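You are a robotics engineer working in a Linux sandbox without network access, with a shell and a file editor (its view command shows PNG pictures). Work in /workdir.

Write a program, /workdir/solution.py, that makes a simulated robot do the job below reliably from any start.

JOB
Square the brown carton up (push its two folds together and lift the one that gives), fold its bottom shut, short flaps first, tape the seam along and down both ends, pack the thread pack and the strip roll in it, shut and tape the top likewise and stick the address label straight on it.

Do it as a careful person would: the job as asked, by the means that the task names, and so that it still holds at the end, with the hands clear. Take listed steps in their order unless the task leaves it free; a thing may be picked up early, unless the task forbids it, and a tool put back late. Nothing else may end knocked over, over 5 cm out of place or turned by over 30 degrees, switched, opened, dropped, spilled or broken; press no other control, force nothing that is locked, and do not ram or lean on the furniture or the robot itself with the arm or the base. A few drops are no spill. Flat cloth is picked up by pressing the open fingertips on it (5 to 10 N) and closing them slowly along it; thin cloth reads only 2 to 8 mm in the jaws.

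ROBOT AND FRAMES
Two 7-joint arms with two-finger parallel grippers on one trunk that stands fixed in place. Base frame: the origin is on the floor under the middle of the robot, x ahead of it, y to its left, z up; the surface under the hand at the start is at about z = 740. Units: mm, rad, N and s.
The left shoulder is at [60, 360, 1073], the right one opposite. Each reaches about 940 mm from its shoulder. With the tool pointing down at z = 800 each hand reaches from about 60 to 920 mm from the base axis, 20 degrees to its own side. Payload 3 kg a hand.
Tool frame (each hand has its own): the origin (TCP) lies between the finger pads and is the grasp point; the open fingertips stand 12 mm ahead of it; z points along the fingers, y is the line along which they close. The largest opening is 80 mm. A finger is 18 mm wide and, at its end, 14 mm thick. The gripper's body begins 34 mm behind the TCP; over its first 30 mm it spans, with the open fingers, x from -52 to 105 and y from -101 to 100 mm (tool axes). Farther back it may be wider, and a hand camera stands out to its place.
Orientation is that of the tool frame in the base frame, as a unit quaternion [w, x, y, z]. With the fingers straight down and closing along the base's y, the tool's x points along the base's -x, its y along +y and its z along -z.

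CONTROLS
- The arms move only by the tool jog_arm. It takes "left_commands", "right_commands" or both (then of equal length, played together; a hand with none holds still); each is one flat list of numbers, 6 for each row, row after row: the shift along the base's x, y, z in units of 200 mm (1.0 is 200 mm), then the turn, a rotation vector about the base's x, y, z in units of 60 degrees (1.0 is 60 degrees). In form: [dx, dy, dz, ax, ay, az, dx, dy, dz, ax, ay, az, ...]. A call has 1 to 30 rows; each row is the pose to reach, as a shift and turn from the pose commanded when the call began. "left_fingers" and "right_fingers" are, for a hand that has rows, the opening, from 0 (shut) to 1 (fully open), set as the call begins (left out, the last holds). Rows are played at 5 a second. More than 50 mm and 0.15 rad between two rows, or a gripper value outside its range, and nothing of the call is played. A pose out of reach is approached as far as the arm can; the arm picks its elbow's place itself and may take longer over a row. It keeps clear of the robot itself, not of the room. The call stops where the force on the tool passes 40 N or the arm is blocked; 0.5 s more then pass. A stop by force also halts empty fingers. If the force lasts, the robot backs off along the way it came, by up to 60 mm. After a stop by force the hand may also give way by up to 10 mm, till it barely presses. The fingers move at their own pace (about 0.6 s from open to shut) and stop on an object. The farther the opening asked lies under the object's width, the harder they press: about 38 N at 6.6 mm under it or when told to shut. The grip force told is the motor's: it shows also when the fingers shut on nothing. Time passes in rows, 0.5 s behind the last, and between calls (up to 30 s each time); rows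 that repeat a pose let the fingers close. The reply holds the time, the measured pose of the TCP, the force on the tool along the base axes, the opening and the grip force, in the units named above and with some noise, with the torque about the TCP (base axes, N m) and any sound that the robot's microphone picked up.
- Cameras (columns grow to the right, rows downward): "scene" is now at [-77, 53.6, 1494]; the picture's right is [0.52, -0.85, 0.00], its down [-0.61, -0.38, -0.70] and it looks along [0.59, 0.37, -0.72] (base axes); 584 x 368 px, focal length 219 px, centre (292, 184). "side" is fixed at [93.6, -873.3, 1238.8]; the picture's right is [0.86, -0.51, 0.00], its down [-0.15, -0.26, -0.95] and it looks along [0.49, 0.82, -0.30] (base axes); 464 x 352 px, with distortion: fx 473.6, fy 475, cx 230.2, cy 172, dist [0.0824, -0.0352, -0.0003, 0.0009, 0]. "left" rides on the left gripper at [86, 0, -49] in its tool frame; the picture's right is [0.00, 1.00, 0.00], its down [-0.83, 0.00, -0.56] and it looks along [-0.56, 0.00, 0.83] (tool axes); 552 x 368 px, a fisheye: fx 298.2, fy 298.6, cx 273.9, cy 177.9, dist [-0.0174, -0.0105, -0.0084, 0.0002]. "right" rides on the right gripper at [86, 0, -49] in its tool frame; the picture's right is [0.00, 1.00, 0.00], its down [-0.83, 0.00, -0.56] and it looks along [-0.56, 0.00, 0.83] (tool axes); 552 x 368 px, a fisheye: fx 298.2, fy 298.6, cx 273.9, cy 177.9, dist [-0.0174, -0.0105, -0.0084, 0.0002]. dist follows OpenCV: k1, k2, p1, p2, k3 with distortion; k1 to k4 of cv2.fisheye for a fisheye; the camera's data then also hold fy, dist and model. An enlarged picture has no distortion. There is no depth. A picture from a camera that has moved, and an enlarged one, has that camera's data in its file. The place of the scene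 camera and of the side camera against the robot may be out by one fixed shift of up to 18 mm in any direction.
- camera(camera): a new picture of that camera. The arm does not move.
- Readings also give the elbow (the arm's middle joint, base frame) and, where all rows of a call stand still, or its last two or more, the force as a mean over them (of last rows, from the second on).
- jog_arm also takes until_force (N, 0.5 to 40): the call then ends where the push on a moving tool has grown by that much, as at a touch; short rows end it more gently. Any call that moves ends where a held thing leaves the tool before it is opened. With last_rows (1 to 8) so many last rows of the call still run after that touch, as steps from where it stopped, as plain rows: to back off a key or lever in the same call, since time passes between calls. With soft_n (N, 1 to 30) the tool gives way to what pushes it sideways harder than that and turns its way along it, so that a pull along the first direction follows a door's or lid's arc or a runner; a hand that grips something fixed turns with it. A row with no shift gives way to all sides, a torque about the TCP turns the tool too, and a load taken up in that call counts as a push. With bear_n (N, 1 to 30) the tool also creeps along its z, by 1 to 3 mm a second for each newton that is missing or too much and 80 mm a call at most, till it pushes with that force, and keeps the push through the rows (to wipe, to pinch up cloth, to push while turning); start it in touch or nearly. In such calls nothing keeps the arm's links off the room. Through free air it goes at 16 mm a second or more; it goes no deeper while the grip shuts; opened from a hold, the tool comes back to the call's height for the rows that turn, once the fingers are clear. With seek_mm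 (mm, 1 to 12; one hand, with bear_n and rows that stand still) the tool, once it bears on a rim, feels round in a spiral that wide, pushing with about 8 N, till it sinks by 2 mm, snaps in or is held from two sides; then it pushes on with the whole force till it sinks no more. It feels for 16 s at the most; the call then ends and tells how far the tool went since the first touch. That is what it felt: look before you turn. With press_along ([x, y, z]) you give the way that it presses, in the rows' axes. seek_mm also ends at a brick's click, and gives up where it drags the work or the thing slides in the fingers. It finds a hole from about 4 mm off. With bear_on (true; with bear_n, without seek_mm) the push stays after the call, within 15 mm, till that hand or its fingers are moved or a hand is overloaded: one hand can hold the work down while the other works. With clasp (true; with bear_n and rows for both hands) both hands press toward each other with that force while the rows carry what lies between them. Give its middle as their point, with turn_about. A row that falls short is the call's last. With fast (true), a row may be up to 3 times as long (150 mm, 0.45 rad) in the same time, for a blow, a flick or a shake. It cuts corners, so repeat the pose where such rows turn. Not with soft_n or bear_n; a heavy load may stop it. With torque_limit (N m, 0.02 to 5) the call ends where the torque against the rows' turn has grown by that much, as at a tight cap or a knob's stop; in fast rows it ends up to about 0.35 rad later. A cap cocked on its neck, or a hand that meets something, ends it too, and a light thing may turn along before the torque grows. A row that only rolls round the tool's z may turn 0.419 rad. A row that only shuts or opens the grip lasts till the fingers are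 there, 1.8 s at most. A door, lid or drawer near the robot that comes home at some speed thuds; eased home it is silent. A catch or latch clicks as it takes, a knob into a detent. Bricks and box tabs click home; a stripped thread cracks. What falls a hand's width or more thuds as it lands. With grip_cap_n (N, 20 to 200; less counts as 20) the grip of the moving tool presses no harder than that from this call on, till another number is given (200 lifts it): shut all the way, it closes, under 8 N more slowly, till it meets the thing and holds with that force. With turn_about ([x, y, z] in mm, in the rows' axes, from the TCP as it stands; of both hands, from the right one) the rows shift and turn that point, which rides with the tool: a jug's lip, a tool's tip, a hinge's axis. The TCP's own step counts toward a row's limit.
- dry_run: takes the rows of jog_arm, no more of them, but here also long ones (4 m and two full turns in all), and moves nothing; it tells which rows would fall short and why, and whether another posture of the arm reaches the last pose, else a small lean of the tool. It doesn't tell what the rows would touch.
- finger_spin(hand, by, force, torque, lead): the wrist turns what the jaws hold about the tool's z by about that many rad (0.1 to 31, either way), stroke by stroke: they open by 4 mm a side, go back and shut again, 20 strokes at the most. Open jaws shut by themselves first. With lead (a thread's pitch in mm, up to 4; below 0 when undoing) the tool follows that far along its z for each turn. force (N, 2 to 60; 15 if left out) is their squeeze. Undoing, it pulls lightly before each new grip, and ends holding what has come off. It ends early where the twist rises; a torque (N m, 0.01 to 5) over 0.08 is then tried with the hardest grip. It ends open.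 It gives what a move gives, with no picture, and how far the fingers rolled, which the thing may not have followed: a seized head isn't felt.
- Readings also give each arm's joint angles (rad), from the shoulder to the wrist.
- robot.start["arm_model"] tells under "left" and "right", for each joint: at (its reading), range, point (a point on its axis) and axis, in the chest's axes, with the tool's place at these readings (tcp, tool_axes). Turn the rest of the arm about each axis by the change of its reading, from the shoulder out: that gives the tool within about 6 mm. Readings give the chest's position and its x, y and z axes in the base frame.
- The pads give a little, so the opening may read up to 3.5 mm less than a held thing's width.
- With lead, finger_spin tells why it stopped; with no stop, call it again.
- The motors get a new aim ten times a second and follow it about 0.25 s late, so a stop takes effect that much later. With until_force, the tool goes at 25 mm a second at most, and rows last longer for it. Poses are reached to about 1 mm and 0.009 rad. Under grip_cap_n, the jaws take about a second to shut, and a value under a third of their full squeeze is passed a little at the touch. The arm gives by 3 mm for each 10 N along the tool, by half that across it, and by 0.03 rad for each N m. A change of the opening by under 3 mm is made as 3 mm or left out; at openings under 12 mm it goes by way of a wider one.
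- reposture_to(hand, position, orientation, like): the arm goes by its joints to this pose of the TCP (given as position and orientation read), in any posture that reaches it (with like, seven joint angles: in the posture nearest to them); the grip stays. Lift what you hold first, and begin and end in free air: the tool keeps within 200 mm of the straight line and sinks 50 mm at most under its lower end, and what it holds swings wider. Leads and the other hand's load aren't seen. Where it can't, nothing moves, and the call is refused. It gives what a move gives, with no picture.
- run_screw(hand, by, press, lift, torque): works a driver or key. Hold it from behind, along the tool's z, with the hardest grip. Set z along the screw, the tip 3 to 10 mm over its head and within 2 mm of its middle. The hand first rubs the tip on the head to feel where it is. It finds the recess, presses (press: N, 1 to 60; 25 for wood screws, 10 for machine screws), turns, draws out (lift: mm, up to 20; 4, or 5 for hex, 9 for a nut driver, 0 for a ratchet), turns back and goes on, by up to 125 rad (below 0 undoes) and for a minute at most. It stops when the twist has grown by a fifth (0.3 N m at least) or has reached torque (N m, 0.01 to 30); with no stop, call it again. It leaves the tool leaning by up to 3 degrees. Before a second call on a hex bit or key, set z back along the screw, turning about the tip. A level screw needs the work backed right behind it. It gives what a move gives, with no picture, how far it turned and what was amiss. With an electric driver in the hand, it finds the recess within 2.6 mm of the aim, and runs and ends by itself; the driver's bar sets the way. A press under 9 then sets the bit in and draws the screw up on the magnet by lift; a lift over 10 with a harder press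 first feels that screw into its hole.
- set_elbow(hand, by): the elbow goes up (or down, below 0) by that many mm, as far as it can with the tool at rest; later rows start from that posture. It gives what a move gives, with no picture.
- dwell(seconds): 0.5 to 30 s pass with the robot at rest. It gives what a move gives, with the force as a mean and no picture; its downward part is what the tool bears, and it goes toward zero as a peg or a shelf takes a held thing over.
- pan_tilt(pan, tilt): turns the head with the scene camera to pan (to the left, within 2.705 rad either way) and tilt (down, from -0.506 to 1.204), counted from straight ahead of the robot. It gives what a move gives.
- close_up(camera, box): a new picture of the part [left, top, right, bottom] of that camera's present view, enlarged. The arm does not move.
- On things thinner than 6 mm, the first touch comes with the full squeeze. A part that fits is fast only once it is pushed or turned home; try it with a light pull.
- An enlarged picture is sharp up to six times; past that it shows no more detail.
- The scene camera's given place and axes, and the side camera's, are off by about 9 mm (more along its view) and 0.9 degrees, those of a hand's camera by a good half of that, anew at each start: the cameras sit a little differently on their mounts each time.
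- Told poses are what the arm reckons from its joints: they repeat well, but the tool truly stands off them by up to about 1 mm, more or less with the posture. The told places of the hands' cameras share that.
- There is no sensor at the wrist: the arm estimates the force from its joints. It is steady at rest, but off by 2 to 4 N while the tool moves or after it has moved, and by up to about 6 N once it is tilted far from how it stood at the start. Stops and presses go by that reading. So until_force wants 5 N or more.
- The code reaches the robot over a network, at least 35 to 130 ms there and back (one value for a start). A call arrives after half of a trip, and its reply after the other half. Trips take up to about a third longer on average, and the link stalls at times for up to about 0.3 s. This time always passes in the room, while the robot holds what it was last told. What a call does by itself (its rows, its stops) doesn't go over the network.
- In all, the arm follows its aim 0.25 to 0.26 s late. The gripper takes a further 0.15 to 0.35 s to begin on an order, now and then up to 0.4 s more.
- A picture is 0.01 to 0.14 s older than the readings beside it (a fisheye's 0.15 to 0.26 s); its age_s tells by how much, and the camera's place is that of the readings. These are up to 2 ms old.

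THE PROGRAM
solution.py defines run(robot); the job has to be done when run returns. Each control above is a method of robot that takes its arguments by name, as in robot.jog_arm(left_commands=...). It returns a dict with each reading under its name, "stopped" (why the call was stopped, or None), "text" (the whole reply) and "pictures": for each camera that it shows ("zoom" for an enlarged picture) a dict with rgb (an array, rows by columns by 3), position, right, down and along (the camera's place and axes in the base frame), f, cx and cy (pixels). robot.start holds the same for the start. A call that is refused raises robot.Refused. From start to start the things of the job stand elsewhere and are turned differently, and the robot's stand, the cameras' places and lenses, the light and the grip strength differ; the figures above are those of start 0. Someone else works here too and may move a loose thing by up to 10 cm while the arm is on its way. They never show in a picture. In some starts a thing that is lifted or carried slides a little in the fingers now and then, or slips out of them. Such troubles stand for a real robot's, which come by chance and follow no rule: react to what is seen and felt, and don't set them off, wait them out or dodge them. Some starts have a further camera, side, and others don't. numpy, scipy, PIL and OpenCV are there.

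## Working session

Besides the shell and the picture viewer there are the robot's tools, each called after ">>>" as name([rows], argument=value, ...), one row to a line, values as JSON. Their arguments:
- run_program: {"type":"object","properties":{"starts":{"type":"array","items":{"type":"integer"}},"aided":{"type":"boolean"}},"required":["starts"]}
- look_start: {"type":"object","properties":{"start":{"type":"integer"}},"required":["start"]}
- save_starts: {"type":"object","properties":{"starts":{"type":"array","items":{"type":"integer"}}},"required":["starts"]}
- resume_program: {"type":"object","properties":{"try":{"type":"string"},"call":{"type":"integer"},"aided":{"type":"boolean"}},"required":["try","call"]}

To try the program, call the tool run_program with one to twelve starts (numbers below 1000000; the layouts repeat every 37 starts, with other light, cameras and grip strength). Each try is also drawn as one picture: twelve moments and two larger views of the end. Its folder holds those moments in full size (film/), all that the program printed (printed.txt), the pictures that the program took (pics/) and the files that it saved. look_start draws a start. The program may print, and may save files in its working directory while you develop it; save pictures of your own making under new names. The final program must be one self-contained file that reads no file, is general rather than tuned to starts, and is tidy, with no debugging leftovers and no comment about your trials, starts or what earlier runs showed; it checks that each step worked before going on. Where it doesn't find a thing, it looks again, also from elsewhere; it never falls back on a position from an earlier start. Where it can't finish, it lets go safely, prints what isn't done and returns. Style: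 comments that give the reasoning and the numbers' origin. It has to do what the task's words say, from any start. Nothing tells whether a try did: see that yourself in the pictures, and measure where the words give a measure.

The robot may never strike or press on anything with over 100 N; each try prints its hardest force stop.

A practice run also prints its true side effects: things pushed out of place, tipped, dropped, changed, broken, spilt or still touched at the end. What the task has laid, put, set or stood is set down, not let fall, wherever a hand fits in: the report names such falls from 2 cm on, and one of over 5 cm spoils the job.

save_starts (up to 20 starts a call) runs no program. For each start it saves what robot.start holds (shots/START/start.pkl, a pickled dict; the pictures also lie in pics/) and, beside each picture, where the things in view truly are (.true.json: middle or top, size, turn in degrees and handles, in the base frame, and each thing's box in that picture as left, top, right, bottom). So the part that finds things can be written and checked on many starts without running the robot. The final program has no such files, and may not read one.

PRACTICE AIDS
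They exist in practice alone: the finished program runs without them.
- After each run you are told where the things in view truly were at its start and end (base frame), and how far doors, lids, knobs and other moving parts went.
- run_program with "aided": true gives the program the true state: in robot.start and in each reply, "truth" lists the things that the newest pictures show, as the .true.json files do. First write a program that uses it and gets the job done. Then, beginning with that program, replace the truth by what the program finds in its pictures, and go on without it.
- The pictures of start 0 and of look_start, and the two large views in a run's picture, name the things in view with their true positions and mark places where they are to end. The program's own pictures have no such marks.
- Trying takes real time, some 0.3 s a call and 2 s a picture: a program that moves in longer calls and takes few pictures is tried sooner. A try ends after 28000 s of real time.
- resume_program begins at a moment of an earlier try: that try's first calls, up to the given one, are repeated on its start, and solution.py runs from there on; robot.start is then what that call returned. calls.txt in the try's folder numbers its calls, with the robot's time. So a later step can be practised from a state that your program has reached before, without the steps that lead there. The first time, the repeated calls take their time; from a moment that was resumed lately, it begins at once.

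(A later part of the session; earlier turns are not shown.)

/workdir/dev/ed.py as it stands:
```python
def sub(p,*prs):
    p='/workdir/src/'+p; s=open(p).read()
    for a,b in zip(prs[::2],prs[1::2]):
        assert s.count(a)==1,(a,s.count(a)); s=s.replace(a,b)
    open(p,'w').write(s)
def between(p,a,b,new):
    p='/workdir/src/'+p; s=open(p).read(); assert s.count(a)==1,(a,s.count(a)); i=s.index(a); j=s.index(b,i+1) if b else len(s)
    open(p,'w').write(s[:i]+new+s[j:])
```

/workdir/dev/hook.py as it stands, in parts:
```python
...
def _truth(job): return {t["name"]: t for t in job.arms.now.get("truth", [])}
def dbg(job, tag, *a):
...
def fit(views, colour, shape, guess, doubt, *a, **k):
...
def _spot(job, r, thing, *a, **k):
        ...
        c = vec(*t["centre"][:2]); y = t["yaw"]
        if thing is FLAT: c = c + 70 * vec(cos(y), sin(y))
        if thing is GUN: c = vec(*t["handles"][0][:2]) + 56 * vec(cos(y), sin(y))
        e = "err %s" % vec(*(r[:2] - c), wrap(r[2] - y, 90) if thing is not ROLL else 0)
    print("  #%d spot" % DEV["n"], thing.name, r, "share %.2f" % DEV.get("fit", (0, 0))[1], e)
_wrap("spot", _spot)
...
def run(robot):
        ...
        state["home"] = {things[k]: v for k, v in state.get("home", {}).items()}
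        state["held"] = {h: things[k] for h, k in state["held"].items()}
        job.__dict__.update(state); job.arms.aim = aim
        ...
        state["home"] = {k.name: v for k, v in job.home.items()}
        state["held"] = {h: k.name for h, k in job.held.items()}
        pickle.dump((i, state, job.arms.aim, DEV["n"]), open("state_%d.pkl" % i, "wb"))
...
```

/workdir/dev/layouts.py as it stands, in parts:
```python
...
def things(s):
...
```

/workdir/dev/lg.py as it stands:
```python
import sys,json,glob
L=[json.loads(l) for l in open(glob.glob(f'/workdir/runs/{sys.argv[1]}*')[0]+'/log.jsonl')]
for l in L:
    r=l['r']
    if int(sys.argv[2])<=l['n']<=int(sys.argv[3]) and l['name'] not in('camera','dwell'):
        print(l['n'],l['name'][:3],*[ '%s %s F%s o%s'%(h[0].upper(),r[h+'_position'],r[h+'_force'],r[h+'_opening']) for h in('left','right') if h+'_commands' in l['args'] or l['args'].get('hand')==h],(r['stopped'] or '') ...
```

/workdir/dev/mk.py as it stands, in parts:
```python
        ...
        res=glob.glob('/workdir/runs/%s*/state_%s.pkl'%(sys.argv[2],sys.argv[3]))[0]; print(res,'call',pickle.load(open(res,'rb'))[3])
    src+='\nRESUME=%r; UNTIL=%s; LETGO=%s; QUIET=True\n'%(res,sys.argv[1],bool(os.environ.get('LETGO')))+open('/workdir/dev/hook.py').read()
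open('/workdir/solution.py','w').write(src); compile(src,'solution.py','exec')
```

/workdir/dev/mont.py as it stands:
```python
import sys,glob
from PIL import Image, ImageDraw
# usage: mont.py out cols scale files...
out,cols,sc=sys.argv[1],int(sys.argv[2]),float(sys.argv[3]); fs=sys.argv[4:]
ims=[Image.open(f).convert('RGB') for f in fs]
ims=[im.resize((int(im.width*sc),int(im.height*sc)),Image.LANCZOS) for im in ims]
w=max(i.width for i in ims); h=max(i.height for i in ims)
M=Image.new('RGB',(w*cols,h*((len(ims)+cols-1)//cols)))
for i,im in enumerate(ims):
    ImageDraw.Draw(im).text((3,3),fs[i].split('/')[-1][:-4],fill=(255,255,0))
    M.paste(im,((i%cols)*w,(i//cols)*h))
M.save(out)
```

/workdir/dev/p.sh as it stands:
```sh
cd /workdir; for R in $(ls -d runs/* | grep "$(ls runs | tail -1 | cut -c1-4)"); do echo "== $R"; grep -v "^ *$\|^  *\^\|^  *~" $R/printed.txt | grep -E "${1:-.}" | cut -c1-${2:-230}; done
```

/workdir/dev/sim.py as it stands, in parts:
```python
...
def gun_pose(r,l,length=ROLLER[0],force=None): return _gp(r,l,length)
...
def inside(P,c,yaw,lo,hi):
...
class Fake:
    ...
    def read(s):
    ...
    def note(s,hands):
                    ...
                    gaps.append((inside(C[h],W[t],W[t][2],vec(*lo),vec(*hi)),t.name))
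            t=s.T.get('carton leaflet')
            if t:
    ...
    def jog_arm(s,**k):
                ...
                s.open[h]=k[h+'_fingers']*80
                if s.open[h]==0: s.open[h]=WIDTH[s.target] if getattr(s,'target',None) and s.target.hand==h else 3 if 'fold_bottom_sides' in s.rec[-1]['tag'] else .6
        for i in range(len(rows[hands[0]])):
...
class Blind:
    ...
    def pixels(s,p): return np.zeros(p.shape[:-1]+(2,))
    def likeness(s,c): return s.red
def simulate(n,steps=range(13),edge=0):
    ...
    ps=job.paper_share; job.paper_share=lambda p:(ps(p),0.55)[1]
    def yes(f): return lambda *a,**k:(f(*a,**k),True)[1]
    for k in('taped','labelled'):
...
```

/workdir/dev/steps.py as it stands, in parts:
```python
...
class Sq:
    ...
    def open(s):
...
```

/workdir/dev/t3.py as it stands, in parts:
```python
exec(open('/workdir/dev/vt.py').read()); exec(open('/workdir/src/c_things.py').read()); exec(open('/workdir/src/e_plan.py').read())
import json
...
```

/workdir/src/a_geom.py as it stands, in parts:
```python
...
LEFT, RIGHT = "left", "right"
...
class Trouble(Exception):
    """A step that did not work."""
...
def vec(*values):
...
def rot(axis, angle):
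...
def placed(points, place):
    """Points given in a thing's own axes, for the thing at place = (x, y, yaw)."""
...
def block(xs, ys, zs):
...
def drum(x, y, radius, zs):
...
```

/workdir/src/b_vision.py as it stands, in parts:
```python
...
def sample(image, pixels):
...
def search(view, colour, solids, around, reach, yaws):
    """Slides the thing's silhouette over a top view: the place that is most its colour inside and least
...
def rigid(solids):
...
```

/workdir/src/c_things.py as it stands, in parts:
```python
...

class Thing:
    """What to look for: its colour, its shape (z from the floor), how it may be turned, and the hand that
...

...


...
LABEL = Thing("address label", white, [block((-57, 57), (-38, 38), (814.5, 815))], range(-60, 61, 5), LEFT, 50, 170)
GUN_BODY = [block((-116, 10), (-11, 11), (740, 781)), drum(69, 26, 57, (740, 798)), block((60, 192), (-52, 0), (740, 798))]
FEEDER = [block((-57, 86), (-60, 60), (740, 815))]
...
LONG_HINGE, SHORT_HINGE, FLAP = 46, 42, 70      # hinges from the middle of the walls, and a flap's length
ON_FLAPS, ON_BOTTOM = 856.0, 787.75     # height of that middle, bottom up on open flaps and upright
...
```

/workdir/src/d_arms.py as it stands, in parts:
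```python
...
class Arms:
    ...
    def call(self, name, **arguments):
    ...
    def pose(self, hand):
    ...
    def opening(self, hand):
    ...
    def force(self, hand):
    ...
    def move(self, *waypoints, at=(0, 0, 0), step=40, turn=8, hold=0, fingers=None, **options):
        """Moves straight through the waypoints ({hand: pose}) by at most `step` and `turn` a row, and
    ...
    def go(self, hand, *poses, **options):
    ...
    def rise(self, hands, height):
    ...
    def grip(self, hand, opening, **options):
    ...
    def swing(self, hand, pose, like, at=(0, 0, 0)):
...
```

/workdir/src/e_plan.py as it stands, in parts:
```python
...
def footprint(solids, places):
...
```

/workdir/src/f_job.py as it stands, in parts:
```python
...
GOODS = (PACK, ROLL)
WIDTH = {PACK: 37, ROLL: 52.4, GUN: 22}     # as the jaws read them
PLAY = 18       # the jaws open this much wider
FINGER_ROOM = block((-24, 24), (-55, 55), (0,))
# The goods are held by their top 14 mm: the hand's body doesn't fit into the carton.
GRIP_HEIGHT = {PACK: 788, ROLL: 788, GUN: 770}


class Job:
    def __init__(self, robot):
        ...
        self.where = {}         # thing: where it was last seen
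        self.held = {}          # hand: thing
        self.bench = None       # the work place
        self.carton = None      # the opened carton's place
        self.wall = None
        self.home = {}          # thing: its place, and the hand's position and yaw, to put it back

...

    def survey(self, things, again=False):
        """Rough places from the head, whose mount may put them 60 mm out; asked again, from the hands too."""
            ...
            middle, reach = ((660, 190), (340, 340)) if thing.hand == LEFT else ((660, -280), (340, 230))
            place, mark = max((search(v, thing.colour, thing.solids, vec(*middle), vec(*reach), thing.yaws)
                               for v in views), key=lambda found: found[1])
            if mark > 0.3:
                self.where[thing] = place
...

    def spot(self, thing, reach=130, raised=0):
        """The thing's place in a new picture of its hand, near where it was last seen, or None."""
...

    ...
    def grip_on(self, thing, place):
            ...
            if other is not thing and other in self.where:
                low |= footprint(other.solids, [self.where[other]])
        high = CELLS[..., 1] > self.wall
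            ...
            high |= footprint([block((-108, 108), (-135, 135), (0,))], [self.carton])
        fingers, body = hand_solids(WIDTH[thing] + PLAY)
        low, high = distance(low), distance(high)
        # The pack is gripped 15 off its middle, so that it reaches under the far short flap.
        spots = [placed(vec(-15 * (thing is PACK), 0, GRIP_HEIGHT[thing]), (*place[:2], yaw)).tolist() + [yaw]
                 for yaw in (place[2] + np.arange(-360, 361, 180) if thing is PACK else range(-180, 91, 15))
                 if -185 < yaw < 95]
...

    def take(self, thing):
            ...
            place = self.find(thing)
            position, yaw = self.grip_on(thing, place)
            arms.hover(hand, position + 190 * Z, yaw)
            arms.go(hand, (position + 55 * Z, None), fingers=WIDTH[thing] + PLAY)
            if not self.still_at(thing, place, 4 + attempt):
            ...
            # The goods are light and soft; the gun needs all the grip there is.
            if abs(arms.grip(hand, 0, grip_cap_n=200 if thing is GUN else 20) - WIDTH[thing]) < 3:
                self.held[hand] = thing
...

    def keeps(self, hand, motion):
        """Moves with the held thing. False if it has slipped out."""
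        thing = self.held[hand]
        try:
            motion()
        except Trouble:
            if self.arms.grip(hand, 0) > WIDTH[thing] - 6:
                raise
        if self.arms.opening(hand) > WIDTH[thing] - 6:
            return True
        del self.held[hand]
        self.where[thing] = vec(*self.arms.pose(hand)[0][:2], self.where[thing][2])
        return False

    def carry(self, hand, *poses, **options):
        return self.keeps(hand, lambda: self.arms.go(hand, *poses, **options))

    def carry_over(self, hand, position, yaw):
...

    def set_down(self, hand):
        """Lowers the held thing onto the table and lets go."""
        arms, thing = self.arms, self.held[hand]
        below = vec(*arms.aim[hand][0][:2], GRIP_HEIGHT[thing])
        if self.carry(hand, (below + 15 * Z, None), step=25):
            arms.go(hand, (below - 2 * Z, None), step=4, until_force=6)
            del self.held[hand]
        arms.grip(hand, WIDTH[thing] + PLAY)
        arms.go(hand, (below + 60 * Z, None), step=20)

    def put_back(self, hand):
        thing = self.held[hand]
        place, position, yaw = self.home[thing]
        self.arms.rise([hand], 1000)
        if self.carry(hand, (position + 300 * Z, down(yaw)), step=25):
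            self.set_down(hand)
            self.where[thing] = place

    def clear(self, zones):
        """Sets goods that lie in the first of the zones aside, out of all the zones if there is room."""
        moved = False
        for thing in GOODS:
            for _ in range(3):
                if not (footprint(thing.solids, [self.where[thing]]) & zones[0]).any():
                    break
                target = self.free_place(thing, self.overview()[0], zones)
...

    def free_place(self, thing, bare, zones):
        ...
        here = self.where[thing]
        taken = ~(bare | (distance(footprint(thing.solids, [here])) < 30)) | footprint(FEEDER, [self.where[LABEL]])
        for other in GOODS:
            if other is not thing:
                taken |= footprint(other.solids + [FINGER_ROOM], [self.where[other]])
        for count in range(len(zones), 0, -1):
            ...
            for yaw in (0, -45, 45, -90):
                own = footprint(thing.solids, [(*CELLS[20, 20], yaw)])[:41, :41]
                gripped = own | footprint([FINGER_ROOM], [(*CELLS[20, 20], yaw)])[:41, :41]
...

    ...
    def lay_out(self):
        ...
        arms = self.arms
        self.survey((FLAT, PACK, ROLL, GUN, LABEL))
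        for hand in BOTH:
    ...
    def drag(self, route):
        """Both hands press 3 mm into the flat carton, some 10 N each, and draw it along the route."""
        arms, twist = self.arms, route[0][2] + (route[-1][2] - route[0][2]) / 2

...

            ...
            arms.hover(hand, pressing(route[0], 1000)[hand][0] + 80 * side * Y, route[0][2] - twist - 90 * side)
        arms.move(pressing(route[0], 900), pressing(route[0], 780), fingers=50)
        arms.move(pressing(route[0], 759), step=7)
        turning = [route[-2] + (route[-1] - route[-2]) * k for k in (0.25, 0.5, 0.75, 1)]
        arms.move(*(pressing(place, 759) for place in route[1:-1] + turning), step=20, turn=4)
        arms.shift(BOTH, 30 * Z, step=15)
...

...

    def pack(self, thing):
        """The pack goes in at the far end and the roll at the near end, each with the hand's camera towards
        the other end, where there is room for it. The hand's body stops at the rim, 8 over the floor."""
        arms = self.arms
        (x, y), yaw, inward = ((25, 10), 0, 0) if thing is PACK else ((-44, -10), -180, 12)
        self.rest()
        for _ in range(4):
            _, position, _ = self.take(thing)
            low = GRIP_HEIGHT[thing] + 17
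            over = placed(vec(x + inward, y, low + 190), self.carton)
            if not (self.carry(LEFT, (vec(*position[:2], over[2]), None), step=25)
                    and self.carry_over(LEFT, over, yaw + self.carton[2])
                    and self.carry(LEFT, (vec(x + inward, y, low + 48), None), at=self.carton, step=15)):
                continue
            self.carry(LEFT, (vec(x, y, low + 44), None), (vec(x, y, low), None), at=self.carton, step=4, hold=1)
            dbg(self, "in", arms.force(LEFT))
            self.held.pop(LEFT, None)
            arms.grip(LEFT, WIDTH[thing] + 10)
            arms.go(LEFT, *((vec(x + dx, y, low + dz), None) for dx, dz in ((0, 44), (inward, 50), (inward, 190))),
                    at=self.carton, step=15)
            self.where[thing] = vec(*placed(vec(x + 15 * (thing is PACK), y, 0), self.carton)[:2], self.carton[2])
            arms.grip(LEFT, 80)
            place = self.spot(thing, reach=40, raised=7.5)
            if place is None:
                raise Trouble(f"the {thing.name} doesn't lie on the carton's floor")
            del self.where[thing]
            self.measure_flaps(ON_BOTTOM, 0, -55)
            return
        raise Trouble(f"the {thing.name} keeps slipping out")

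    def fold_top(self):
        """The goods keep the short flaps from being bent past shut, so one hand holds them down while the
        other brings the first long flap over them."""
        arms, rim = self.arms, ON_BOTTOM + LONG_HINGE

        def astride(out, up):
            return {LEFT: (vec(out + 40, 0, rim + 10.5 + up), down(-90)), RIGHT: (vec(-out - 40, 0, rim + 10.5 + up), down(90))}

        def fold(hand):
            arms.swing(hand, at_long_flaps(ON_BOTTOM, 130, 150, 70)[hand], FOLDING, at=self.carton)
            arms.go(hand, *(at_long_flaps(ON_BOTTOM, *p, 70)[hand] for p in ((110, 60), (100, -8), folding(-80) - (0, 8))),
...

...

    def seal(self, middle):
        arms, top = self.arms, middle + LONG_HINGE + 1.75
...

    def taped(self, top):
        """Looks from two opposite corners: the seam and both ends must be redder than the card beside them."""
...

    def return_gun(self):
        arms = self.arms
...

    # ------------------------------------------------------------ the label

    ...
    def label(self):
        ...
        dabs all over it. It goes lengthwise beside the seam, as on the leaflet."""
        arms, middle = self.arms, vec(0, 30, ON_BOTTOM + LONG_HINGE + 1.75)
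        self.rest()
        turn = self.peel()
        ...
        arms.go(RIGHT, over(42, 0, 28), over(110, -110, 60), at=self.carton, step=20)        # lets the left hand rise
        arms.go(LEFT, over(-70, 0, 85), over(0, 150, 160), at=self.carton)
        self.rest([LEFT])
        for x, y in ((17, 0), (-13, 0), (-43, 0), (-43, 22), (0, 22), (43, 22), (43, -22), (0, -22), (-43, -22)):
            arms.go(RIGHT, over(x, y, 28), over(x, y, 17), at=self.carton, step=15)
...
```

View /tmp/m.png

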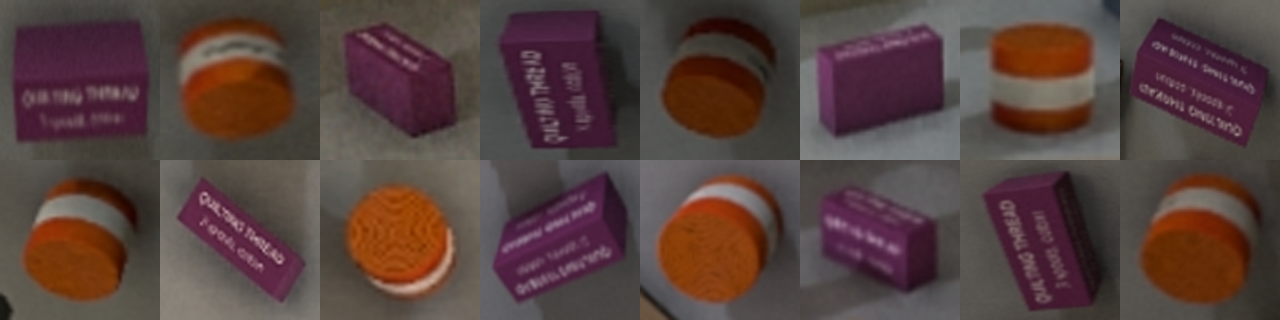

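```bash
cd /workdir && python3 - <<'E'
exec(open('dev/ed.py').read())
between('c_things.py','class Thing:','GUN_BODY =','''class Lie:
    """One way in which a thing may lie: its solids (z from the floor), the yaws to try when looking for it,
    and the width that the jaws read when the TCP is at the height `grip`."""

    def __init__(self, solids, yaws, width=None, grip=None):
        self.solids, self.yaws, self.width, self.grip = solids, yaws, width, grip


class Thing:
    """What to look for: its colour, the hand that looks at it from `back` before and `above` over it, and
    its lies: first the usual one, then any that it may fall into."""

    def __init__(self, name, colour, hand, back, above, *lies):
        self.name, self.colour, self.hand, self.back, self.lies = name, colour, hand, back, lies
        self.solids = lies[0].solids
        self.top = max(s[:, 2].max() for s in self.solids)
        self.look_height = self.top + above


ANY_YAW = range(-90, 90, 5)
# At yaw 0 the flat carton's folds lie left and right, and its bottom flaps point at the robot. It has
# two layers, each a long wall (200, flaps out to 116) and a short one (140, flaps out to 112).
FLAT = Thing("carton", brown, LEFT, 114, 290, Lie(
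    [block((-116, 116), (-170, 30), (749, 752.5)), block((-112, 112), (30, 170), (744, 749)),
     block((-116, 116), (-30, 170), (740, 743.5)), block((-112, 112), (-170, -30), (742, 746))], ANY_YAW))
# The goods are held by their top 14 mm, as the hand's body doesn't fit into the carton.
PACK = Thing("thread pack", purple, LEFT, 35, 190,
             Lie([block((-52.5, 52.5), (-19, 19), (740, 790))], ANY_YAW, 37, 788),
             Lie([block((-52.5, 52.5), (-25, 25), (740, 778))], ANY_YAW, 49, 777))
# Of the roll, the orange parts beside its paper band.
ROLL = Thing("strip roll", orange, LEFT, 35, 190,
             Lie([drum(0, 0, 26.7, (774, 790))], [0], 52.4, 788),
             Lie([drum(0, 0, 26.7, ends) @ rot(X, 90) + 766.7 * Z for ends in ((-25, -9), (9, 25))], ANY_YAW, 49, 786))
# Of the gun, its red handle and hub, about the place where the handle is gripped.
GUN = Thing("tape gun", red, RIGHT, 60, 220,
            Lie([block((-114, 17), (-10.5, 10.5), (757, 783)), drum(71.5, 26.5, 36.5, (797, 799))], ANY_YAW, 22, 770))
LABEL = Thing("address label", white, LEFT, 50, 170, Lie([block((-57, 57), (-38, 38), (814.5, 815))], range(-60, 61, 5)))
THINGS = (FLAT, PACK, ROLL, GUN, LABEL)
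''')
sub('f_job.py',
'''WIDTH = {PACK: 37, ROLL: 52.4, GUN: 22}     # as the jaws read them
PLAY = 18       # the jaws open this much wider
''','''PLAY = 18       # the jaws open this much wider than the thing
''',
'''# The goods are held by their top 14 mm: the hand's body doesn't fit into the carton.
GRIP_HEIGHT = {PACK: 788, ROLL: 788, GUN: 770}
''','',
'''        self.held = {} ''','''        self.lie = {thing: thing.lies[0] for thing in THINGS}
        self.fallen = set()     # things that have slipped out, and so may lie otherwise
        self.held = {} ''',
'''            place, mark = max((search(v, thing.colour, thing.solids, vec(*middle), vec(*reach), thing.yaws)
                               for v in views), key=lambda found: found[1])
''','''            place, mark = max((search(v, thing.colour, lie.solids, vec(*middle), vec(*reach), lie.yaws)
                               for v in views for lie in self.lies(thing)), key=lambda found: found[1])
''',
'''    def survey(self, things''','''    def lies(self, thing):
        return thing.lies if thing in self.fallen else thing.lies[:1]

    def outline_of(self, thing):
        return footprint(self.lie[thing].solids, [self.where[thing]])

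    def survey(self, things''',
'self.survey((FLAT, PACK, ROLL, GUN, LABEL))','self.survey(THINGS)',
'low |= footprint(other.solids, [self.where[other]])','low |= self.outline_of(other)',
'if not (footprint(thing.solids, [self.where[thing]]) & zones[0]).any():','if not (self.outline_of(thing) & zones[0]).any():',
'distance(footprint(thing.solids, [here])) < 30','distance(self.outline_of(thing)) < 30',
'taken |= footprint(other.solids + [FINGER_ROOM], [self.where[other]])','taken |= self.outline_of(other) | footprint([FINGER_ROOM], [self.where[other]])',
'own = footprint(thing.solids,','own = footprint(self.lie[thing].solids,',
'''        if thing is GUN:
            return vec(*place[:2], GRIP_HEIGHT[GUN]), place[2]
''','''        lie = self.lie[thing]
        if thing is GUN:
            return vec(*place[:2], lie.grip), place[2]
''','hand_solids(WIDTH[thing] + PLAY)','hand_solids(lie.width + PLAY)',
'vec(-15 * (thing is PACK), 0, GRIP_HEIGHT[thing])','vec(-15 * (thing is PACK), 0, lie.grip)',
'if thing is PACK else range(-180, 91, 15))','if len(lie.yaws) > 1 else range(-180, 91, 15))',
'''            position, yaw = self.grip_on(thing, place)
''','''            (position, yaw), width = self.grip_on(thing, place), self.lie[thing].width
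''','fingers=WIDTH[thing] + PLAY)','fingers=width + PLAY)','else 20) - WIDTH[thing]) < 3','else 20) - width) < 3',
'''        arms.move(pressing(route[0], 900), pressing(route[0], 780), fingers=50)
        arms.move(pressing(route[0], 759), step=7)
''','''        arms.move(pressing(route[0], 900), pressing(route[0], 780), fingers=50)
        arms.move(pressing(route[0], 769), step=6)
        arms.move(pressing(route[0], 759), step=2)      # slowly: the table under it doesn't give
''','Both hands press 3 mm into the flat carton, some 10 N each,','Both hands aim 5 into the flat carton, which is some 12 N each,',
'middle = self.arms, vec(0, 30, ON_BOTTOM + LONG_HINGE + 1.75)\n','''middle = self.arms, vec(-18, 30, ON_BOTTOM + LONG_HINGE + 1.75)    # leaves the hand's body off the carton
''',
'''        arms.go(LEFT, over(-70, 0, 85), over(0, 150, 160), at=self.carton)
        self.rest([LEFT])
''','''        arms.go(LEFT, over(-65, 0, 90), at=self.carton)
        arms.hover(LEFT, vec(400, 360, 1080))
''')
between('f_job.py','    def spot(self, thing','        if thing is FLAT:','''    def spot(self, thing, reach=130):
        """The thing's place in a new picture of its hand, near where it was last seen, or None."""
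        view = self.view(thing.hand)

        def match(lie):
            place = self.where[thing]
            for span in (reach, 20) if reach else ():
                place, mark = search(view, thing.colour, lie.solids, place, span, lie.yaws)
                if mark < 0.25:
                    return -1, None, lie
            place, share = fit([view], thing.colour, rigid(lie.solids), place, (20, 20, 10), (10, 6, 4, 4))
            return share, place, lie

        share, place, lie = max(map(match, self.lies(thing) if reach else [self.lie[thing]]), key=lambda found: found[0])
        if share < (0.45 if view.camera.mount.any() else 0):        # till the mount is known, no outline fits well
            return None
        self.lie[thing] = lie
''')
between('f_job.py','    def keeps(self','    def carry(self','''    def keeps(self, hand, motion):
        """Moves with the held thing. False if it has slipped out."""
        thing = self.held[hand]
        least = self.lie[thing].width - 6
        try:
            motion()
        except Trouble:
            if self.arms.grip(hand, 0) > least:
                raise
        if self.arms.opening(hand) > least:
            return True
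        del self.held[hand]
        self.fallen.add(thing)
        self.where[thing] = vec(*self.arms.pose(hand)[0][:2], 0)
        return False

''')
between('f_job.py','    def set_down(self','    def clear(self','''    def set_down(self, hand):
        """Lowers the held thing onto the table and lets go. False if it slipped out before."""
        arms, lie = self.arms, self.lie[self.held[hand]]
        below = vec(*arms.aim[hand][0][:2], lie.grip)
        done = (self.carry(hand, (below + 20 * Z, None), step=25)
                and self.carry(hand, (below - 2 * Z, None), step=4, until_force=6))
        if done:
            del self.held[hand]
            arms.grip(hand, lie.width + PLAY)
        arms.rise([hand], lie.grip + 60)
        return done

    def put_back(self, hand):
        """Brings the held thing to where it came from, picking it up again if it slips out on the way."""
        thing = self.held[hand]
        for _ in range(4):
            place, position, yaw = self.home[thing]
            if self.carry_over(hand, position + 220 * Z, yaw) and self.set_down(hand):
                self.where[thing] = place
                return
            self.take(thing)
            self.carry(hand, (vec(*self.arms.aim[hand][0][:2], 990), None), step=25)
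        raise Trouble(f"the {thing.name} keeps slipping out")

''')
between('f_job.py','    def pack(self','    def fold_top(self','''    def pack(self, thing):
        """The pack goes in at the far end and the roll at the other, each with the hand's camera towards
        the middle, where there is room for it. The hand's body stops at the rim, the goods 10 over the floor."""
        arms, low = self.arms, 805
        if thing is PACK:
            (x, y), yaw, inward = (25, 10), 0, 0
        else:
            end = -np.sign(self.packed[0])
            (x, y), yaw, inward = (44 * end, -10), 90 * (end - 1), -12 * end
        self.rest()
        for _ in range(4):
            _, position, _ = self.take(thing)
            over = placed(vec(x + inward, y, low + 190), self.carton)
            if (self.carry(LEFT, (vec(*position[:2], over[2]), None), step=25)
                    and self.carry_over(LEFT, over, yaw + self.carton[2])
                    and self.carry(LEFT, (vec(x + inward, y, low + 48), None), at=self.carton, step=15)
                    and self.carry(LEFT, (vec(x, y, low + 44), None), (vec(x, y, low), None), at=self.carton, step=4, hold=1)):
                dbg(self, "in", arms.force(LEFT))
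                del self.held[LEFT]
                arms.grip(LEFT, self.lie[thing].width + 10)
                arms.go(LEFT, (vec(x, y, low + 44), None), (vec(x + inward, y, low + 50), None), at=self.carton, step=15)
            self.packed = self.look_inside(thing)
            if self.packed is not None:
                del self.where[thing]
                self.measure_flaps(ON_BOTTOM, 0, -55)
                return
            self.measure_flaps(ON_BOTTOM, 0, -55)
            self.rest()
        raise Trouble(f"the {thing.name} keeps slipping out")

    def look_inside(self, thing):
        """The middle, in the carton's axes, of what shows the thing's colour in there; None if nothing does."""
        self.arms.rise([LEFT], 995)
        self.arms.hover(LEFT, placed(vec(86, 0, 1020), self.carton), self.carton[2])    # the camera over the middle
        view, cells = self.view(LEFT), block(range(-96, 97, 4), range(-68, 69, 4), (797,))
        seen = cells[sample(view.likeness(thing.colour), view.pixels(placed(cells, self.carton))[None])[0] > 0]
        dbg(self, "inside", 16 * len(seen), seen.sum(0) / max(len(seen), 1))
        return seen.mean(0) if len(seen) > 60 else None     # 1000 mm2, less than half the roll's end

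''')
between('f_job.py','    def seal(self','    def taped(self','''    def fetch_gun(self):
        """Takes the gun and turns it upright beside the carton. If it slides in the fingers, its roller is
        no longer where it should be, so it is put down and taken anew."""
        arms = self.arms
        for _ in range(5):
            _, position, _ = self.take(GUN)
            seat = self.seat()
            if not (self.carry(RIGHT, (position + 220 * Z, None), step=25) and self.carry_over(RIGHT, *GUN_VIA)
                    and self.keeps(RIGHT, lambda: arms.swing(RIGHT, gun_pose(*GUN_READY), TAPING, at=self.bench))):
                continue
            if np.abs(self.seat() / seat - 1).max() < 0.1:
                return
            self.return_gun()
        raise Trouble("the tape gun keeps slipping")

    def seat(self):
        """The handle's widths at two places in the picture of the hand that holds it. It is 40 from the camera,
        so they change by a tenth when the roller moves by 4 to 10."""
        handle = self.view(RIGHT).likeness(red)[:, 130:420] > 0
        dbg(self, "seat", handle[20:60].sum() / 40, handle[180:220].sum() / 40)
        return vec(handle[20:60].sum(), handle[180:220].sum()) + 1

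    def return_gun(self):
        arms = self.arms
        if not (self.carry(RIGHT, gun_pose(*GUN_READY), at=self.bench) and self.carry_over(RIGHT, *GUN_VIA)):
            self.take(GUN)
        self.put_back(RIGHT)
        self.rest([RIGHT])

    def seal(self, middle):
        top = middle + LONG_HINGE + 1.75
        self.rest()
        self.fetch_gun()
        self.hold_shut(top, -67)
        self.tape(top)
        self.stand_off(top)
        self.rest([LEFT])
        self.arms.rise([RIGHT], 1100)
        self.arms.go(RIGHT, gun_pose(vec(0, -60, 990), 12), at=self.bench)
        self.return_gun()
        self.measure_shut(middle)
        if not self.taped(top):
            raise Trouble("the tape doesn't hold the flaps")

''')
s=open('src/f_job.py').read(); i=s.rindex('    def return_gun(self):'); j=s.index('    # ------------------------------------------------------------ the label')
open('src/f_job.py','w').write(s[:i]+s[j:])
sub('f_job.py','FINGER_ROOM = ','''GUN_VIA, GUN_READY = (vec(560, -300, 1050), 0), (vec(100, -250, 980), -25)      # level, and upright beside the bench
FINGER_ROOM = ''','''        self.wall = None
''','''        self.wall = None        # y of the wall on the left
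        self.packed = None      # where in the carton the last packed thing lies
''')
E
python3 - <<'E'
s=open('/workdir/dev/sim.py').read()
s=s.replace("WIDTH[s.target]","s.target.lies[0].width").replace("    def yes(f)","    li=job.look_inside; job.look_inside=lambda t:(li(t),vec(40,10,0))[1]; job.seat=lambda:vec(1,1)\n    def yes(f)")
s=s.replace("    def likeness(s,c): return s.red","    def likeness(s,c): return s.red")
s=s.replace("            t=s.T.get('carton leaflet')","""            if d['tag'].startswith('label') and h==LEFT:
                B=np.vstack([block((-31,0,31),range(-100,101,10),(-34,-60))])@R.T+p; gaps.append((inside(B,s.job.carton,s.job.carton[2],vec(-104,-74,740),vec(104,74,836)),'carton'))
            if h==RIGHT and s.job.held.get(RIGHT) is GUN and d['tag'].split('/')[-1] not in('tape','roll','lean_on'):
                G=np.vstack([block((-192,-60),(-52,0),(-29,29)),block((-125,-12),(-31,83),(-29,29)),block((114,),(0,),(0,))])@R.T+p
                if p[2]>880: gaps.append((G[:,2].min()-800,'gun low')); gaps.append((inside(G,s.job.carton,0,vec(-104,-74,740),vec(104,74,955)),'gun at carton'))
            t=s.T.get('carton leaflet')""")
open('/workdir/dev/sim.py','w').write(s)
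s=open('/workdir/dev/hook.py').read()
s=s.replace('''        state["held"] = {h: things[k]''','''        state["lie"] = {t: t.lies[state.get("lie", {}).get(t.name, 0)] for t in THINGS}; state["fallen"] = {things[k] for k in state.get("fallen", ())}
        state["held"] = {h: things[k]''')
s=s.replace('''        state["held"] = {h: k.name''','''        state["lie"] = {t.name: t.lies.index(l) for t, l in job.lie.items()}; state["fallen"] = [t.name for t in job.fallen]
        state["held"] = {h: k.name''')
s=s.replace('''thing.name, r, "share''','''thing.name, r, "lie%d" % thing.lies.index(job.lie[thing]), "tilt%s" % (t and t.get("tilt")), "share''')
open('/workdir/dev/hook.py','w').write(s)
E
grep -n "WIDTH\|GRIP_HEIGHT\|\.yaws" src/f_job.py; OMP_NUM_THREADS=1 python3 dev/sim.py 12 | cut -c1-200
```

```text
73:            place, mark = max((search(v, thing.colour, lie.solids, vec(*middle), vec(*reach), lie.yaws)
86:                place, mark = search(view, thing.colour, lie.solids, place, span, lie.yaws)
207:                 for yaw in (place[2] + np.arange(-360, 361, 180) if len(lie.yaws) > 1 else range(-180, 91, 15))
5 seal rgap 0.00 gun at carton #184 starts [0, 1, 2, 3, 4] 37 [ 1.07 -0.36 -0.03  2.91  2.52  1.06 -0.48]
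11 seal rgap 0.00 gun at carton #343 starts [0, 1, 2, 3, 4] 37 [ 1.11 -0.14 -0.11  2.91  2.54  1.25 -0.61]
12 label lgap 0.00 carton #370 starts [2, 3, 6, 9, 12] 17 [ 0.32  0.38  0.74  2.35 -1.18  1.54  0.67]
12 label/peel~ wall -5.22 hand #344 starts [6] 1 [-0.05  0.43 -0.05  1.76 -0.73  0.84  0.06]
0 carry/keeps lgap 5.00 address label #55 starts [36, 20, 27, 24, 26] 8 [ 0.42  0.75 -0.16  1.76  0.18  0.65  0.17]
0 clear/set_down lgap 5.00 address label #56 starts [36, 20, 27, 24, 26] 8 [ 0.42  0.75 -0.16  1.76  0.18  0.65  0.17]
0 lay_out/find~ wall 6.74 elbow #3 starts [27] 1 [ 0.5  -0.3  -0.1   2.36  0.01  1.08  0.39]
0 lay_out/clear~ wall 4.29 elbow #27 starts [27] 1 [ 0.49 -0.32  0.02  2.18  0.09  1.28  0.47]
0 drag/rest~ wall 4.81 elbow #54 starts [29] 1 [ 0.45 -0.34 -0.28  2.72 -0.01  0.76 -0.43]
12 label/peel wall 6.70 elbow #390 starts [29] 1 [-0.24  0.63  0.27  2.   -2.29  0.63  0.66]
```

```bash
cd /workdir && python3 - <<'E'
exec(open('dev/ed.py').read())
sub('f_job.py','''            end = -np.sign(self.packed[0])
            (x, y), yaw, inward = (44 * end, -10), 90 * (end - 1), -12 * end
''','''            x, y, _ = max(block((-44, 44), (-10, 10), (797,)), key=lambda p: np.linalg.norm(self.packed - p, axis=1).min())
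            yaw, inward = -180 * (x < 0), -12 * np.sign(x)
''','''        """The middle, in the carton's axes, of what shows the thing's colour in there; None if nothing does."""''',
'''        """The places, in the carton's axes, that show the thing's colour in there; None if it isn't in."""''',
'return seen.mean(0) if len(seen) > 60','return seen if len(seen) > 60')
E
sed -i 's/(li(t),vec(40,10,0))/(li(t),vec([-12,10,797]))/' dev/sim.py
python3 dev/ex.py 077_start14 5 <<'E'
def exp(job,arms):
    job.rest()
    for i in range(10):
        print("cycle",i,"t=%.0f"%arms.now["clock"])
        try:
            job.fetch_gun(); t=_truth(job).get("red tape gun")
            if t:
                p,r=arms.pose(RIGHT); print("   in hand", r.T@(vec(*t["centre"])-p), r.T@(vec(*t["handles"][0])-p))
            arms.call("dwell",seconds=10); job.seat()
            job.return_gun()
        except Trouble as e:
            print("TROUBLE",e); arms.call("camera",camera="scene"); break
    print(" "*3000)
E
```

```text
/workdir/runs/077_start14/state_5.pkl call 256
```

>>> resume_program(try="077_start14", call=256, aided=true)

```text
start 14: the program ran to its end; ended at 563 s after 69 calls; force stops 0; side effects: none; picture: runs/078_start14/film.png
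truly, at the start (base frame, mm): brown carton middle [636.0, 53.0, 742.0], turned -67.0 degrees; thread pack middle [633.0, 261.0, 765.0], turned 146.0 degrees; brown carton inside top [600.0, 37.0, 813.0], turned -67.0 degrees; strip roll middle [536.0, 391.0, 765.0], turned -3.0 degrees; address label middle [789.0, 267.0, 815.0], turned -63.0 degrees; brown carton back bottom flap middle [615.0, -108.0, 751.0], turned to 0.0 degrees (shut 90.0, open 0.0); brown carton right bottom flap middle [630.0, -134.0, 744.0], turned to -0.0 degrees (shut 90.0, open 0.0); brown carton back wall middle [690.0, -76.0, 751.0], turned to 178.0 degrees (shut 90.0, open 0.0); brown carton front bottom flap middle [561.0, 21.0, 742.0], turned to 0.0 degrees (shut 90.0, open 0.0); brown carton left bottom flap middle [553.0, 51.0, 748.0], turned to 0.0 degrees (shut 90.0, open 0.0); brown carton right wall middle [702.0, -104.0, 744.0], turned to 2.0 degrees (shut 90.0, open 0.0); brown carton left wall middle [625.0, 80.0, 748.0], turned to 2.0 degrees (shut 90.0, open 0.0); brown carton back top flap middle [765.0, -45.0, 751.0], turned to 0.0 degrees (shut 90.0, open 0.0); brown carton right top flap middle [773.0, -74.0, 744.0], turned to -0.0 degrees (shut 90.0, open 0.0); brown carton left top flap middle [696.0, 110.0, 748.0], turned to 0.0 degrees (shut 90.0, open 0.0); brown carton front top flap middle [711.0, 84.0, 742.0], turned to 0.0 degrees (shut 90.0, open 0.0)
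truly, at the end (base frame, mm): brown carton middle [458.0, 155.0, 856.0], turned 176.0 degrees; thread pack middle [661.0, 384.0, 765.0], turned -179.0 degrees; brown carton inside top [453.0, 84.0, 896.0], turned 176.0 degrees; strip roll middle [536.0, 405.0, 765.0], turned 10.0 degrees; address label middle [789.0, 267.0, 815.0], turned -63.0 degrees; brown carton front bottom flap middle [456.0, 128.0, 925.0], turned to 49.8 degrees (shut 90.0, open 0.0); brown carton left bottom flap middle [518.0, 81.0, 896.0], turned to 93.8 degrees (shut 90.0, open 0.0); brown carton back bottom flap middle [447.0, 39.0, 925.0], turned to 49.3 degrees (shut 90.0, open 0.0); brown carton left wall middle [553.0, 77.0, 856.0], turned to 88.4 degrees (shut 90.0, open 0.0); brown carton right bottom flap middle [385.0, 87.0, 897.0], turned to 92.7 degrees (shut 90.0, open 0.0); brown carton right wall middle [350.0, 90.0, 856.0], turned to 88.4 degrees (shut 90.0, open 0.0); brown carton back wall middle [445.0, 12.0, 856.0], turned to 91.6 degrees (shut 90.0, open 0.0); brown carton front top flap middle [458.0, 155.0, 775.0], turned to 0.5 degrees (shut 90.0, open 0.0); brown carton left top flap middle [553.0, 77.0, 779.0], turned to 0.2 degrees (shut 90.0, open 0.0)
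truly, parts that move: brown carton back bottom flap turns from 90 (shut) to 0 (open) degrees: 0 at the start, 0 to 89.7 on the way, 49.3 at the end; brown carton right bottom flap turns from 90 (shut) to 0 (open) degrees: -0 at the start, -0 to 164.7 on the way, 92.7 at the end; brown carton back wall turns from 90 (shut) to 0 (open) degrees: 178 at the start, 45.8 to 178 on the way, 91.6 at the end; brown carton front bottom flap turns from 90 (shut) to 0 (open) degrees: 0 at the start, 0 to 90.4 on the way, 49.8 at the end; brown carton left bottom flap turns from 90 (shut) to 0 (open) degrees: 0 at the start, 0 to 166.7 on the way, 93.8 at the end; brown carton right wall turns from 90 (shut) to 0 (open) degrees: 2 at the start, 2 to 134.2 on the way, 88.4 at the end; brown carton left wall turns from 90 (shut) to 0 (open) degrees: 2 at the start, 2 to 134.2 on the way, 88.4 at the end; brown carton back top flap turns from 90 (shut) to 0 (open) degrees: 0 at the start, -0.1 to 0.8 on the way, -0.1 at the end
```

```bash
cd /workdir && sh dev/p.sh . 150 | sed 's/||.*//' | grep -v "lie0 tilt0 share 0.9" | head -70
```

```text
== runs/078_start14
cycle 0 t=483
  #271 seat 206.275 151.225 
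  #274 POSTURE right [0.46, 0.37, -0.61, 1.91, 1.67, 1.79, 1.35] [0.232, 0.183, -0.14, 1.92, 0.347, 1.497, 0.979]
  #274 reposture_to stopped (right hand): the held thing left the tool; the commanded pose is now the measured one
  #279 spot tape gun None lie0 tilt176 share 0.96 
  #284 survey tape gun [497. -51. -10.] 0.1646159 
  #294 survey tape gun [485. -51. -40.] 0.19622594 
  #304 survey tape gun [ 455. -105.   85.] 0.19769748 
  #314 survey tape gun [ 455. -105.   85.] 0.19730482 
  #324 survey tape gun [ 455. -105.   85.] 0.19552954 
TROUBLE the tape gun isn't to be seen
```

```bash
cd /workdir && python3 dev/lg.py 078 268 276; python3 - <<'E'
import json
for l in map(json.loads,open('/workdir/runs/078_start14/log.jsonl')):
    if 268<=l['n']<=275: print(l['n'],l['r']['clock'])
    if l['n']==279: print([t for t in l['r']['truth'] if 'gun' in t['name']])
E
cd runs/078_start14; python3 ../../dev/mont.py /tmp/m.png 2 1 $(ls pics/*.png | grep -v 000_ | sed -n '3,5p') $(ls pics/*.png | tail -1)
```

```text
268 jog R [687.2, -425.0, 770.2] F[-0.6, -1.2, 1.4] o22.1 
269 jog R [687.1, -424.9, 793.7] F[0.0, -2.0, -3.8] o22.1 
272 jog R [687.4, -424.8, 989.8] F[-0.9, -1.2, -3.9] o22.1 
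273 rep R [559.6, -300.2, 1049.8] F[0.7, -1.4, -6.4] o22.1 
274 rep R [557.2, -246.1, 1028.9] F[-0.1, -4.4, -2.1] o0.0 stopped (right hand): the held thing left the tool; the comm
275 jog R [556.2, -244.8, 1030.0] F[-1.4, -3.2, -0.9] o0.0 
276 rep R [495.8, -245.4, 1018.9] F[-0.2, -1.4, 1.5] o0.0 
268 496.5
269 497.9
270 499.0Traceback (most recent call last):
  File "<stdin>", line 3, in <module>
KeyError: 'clock'
```

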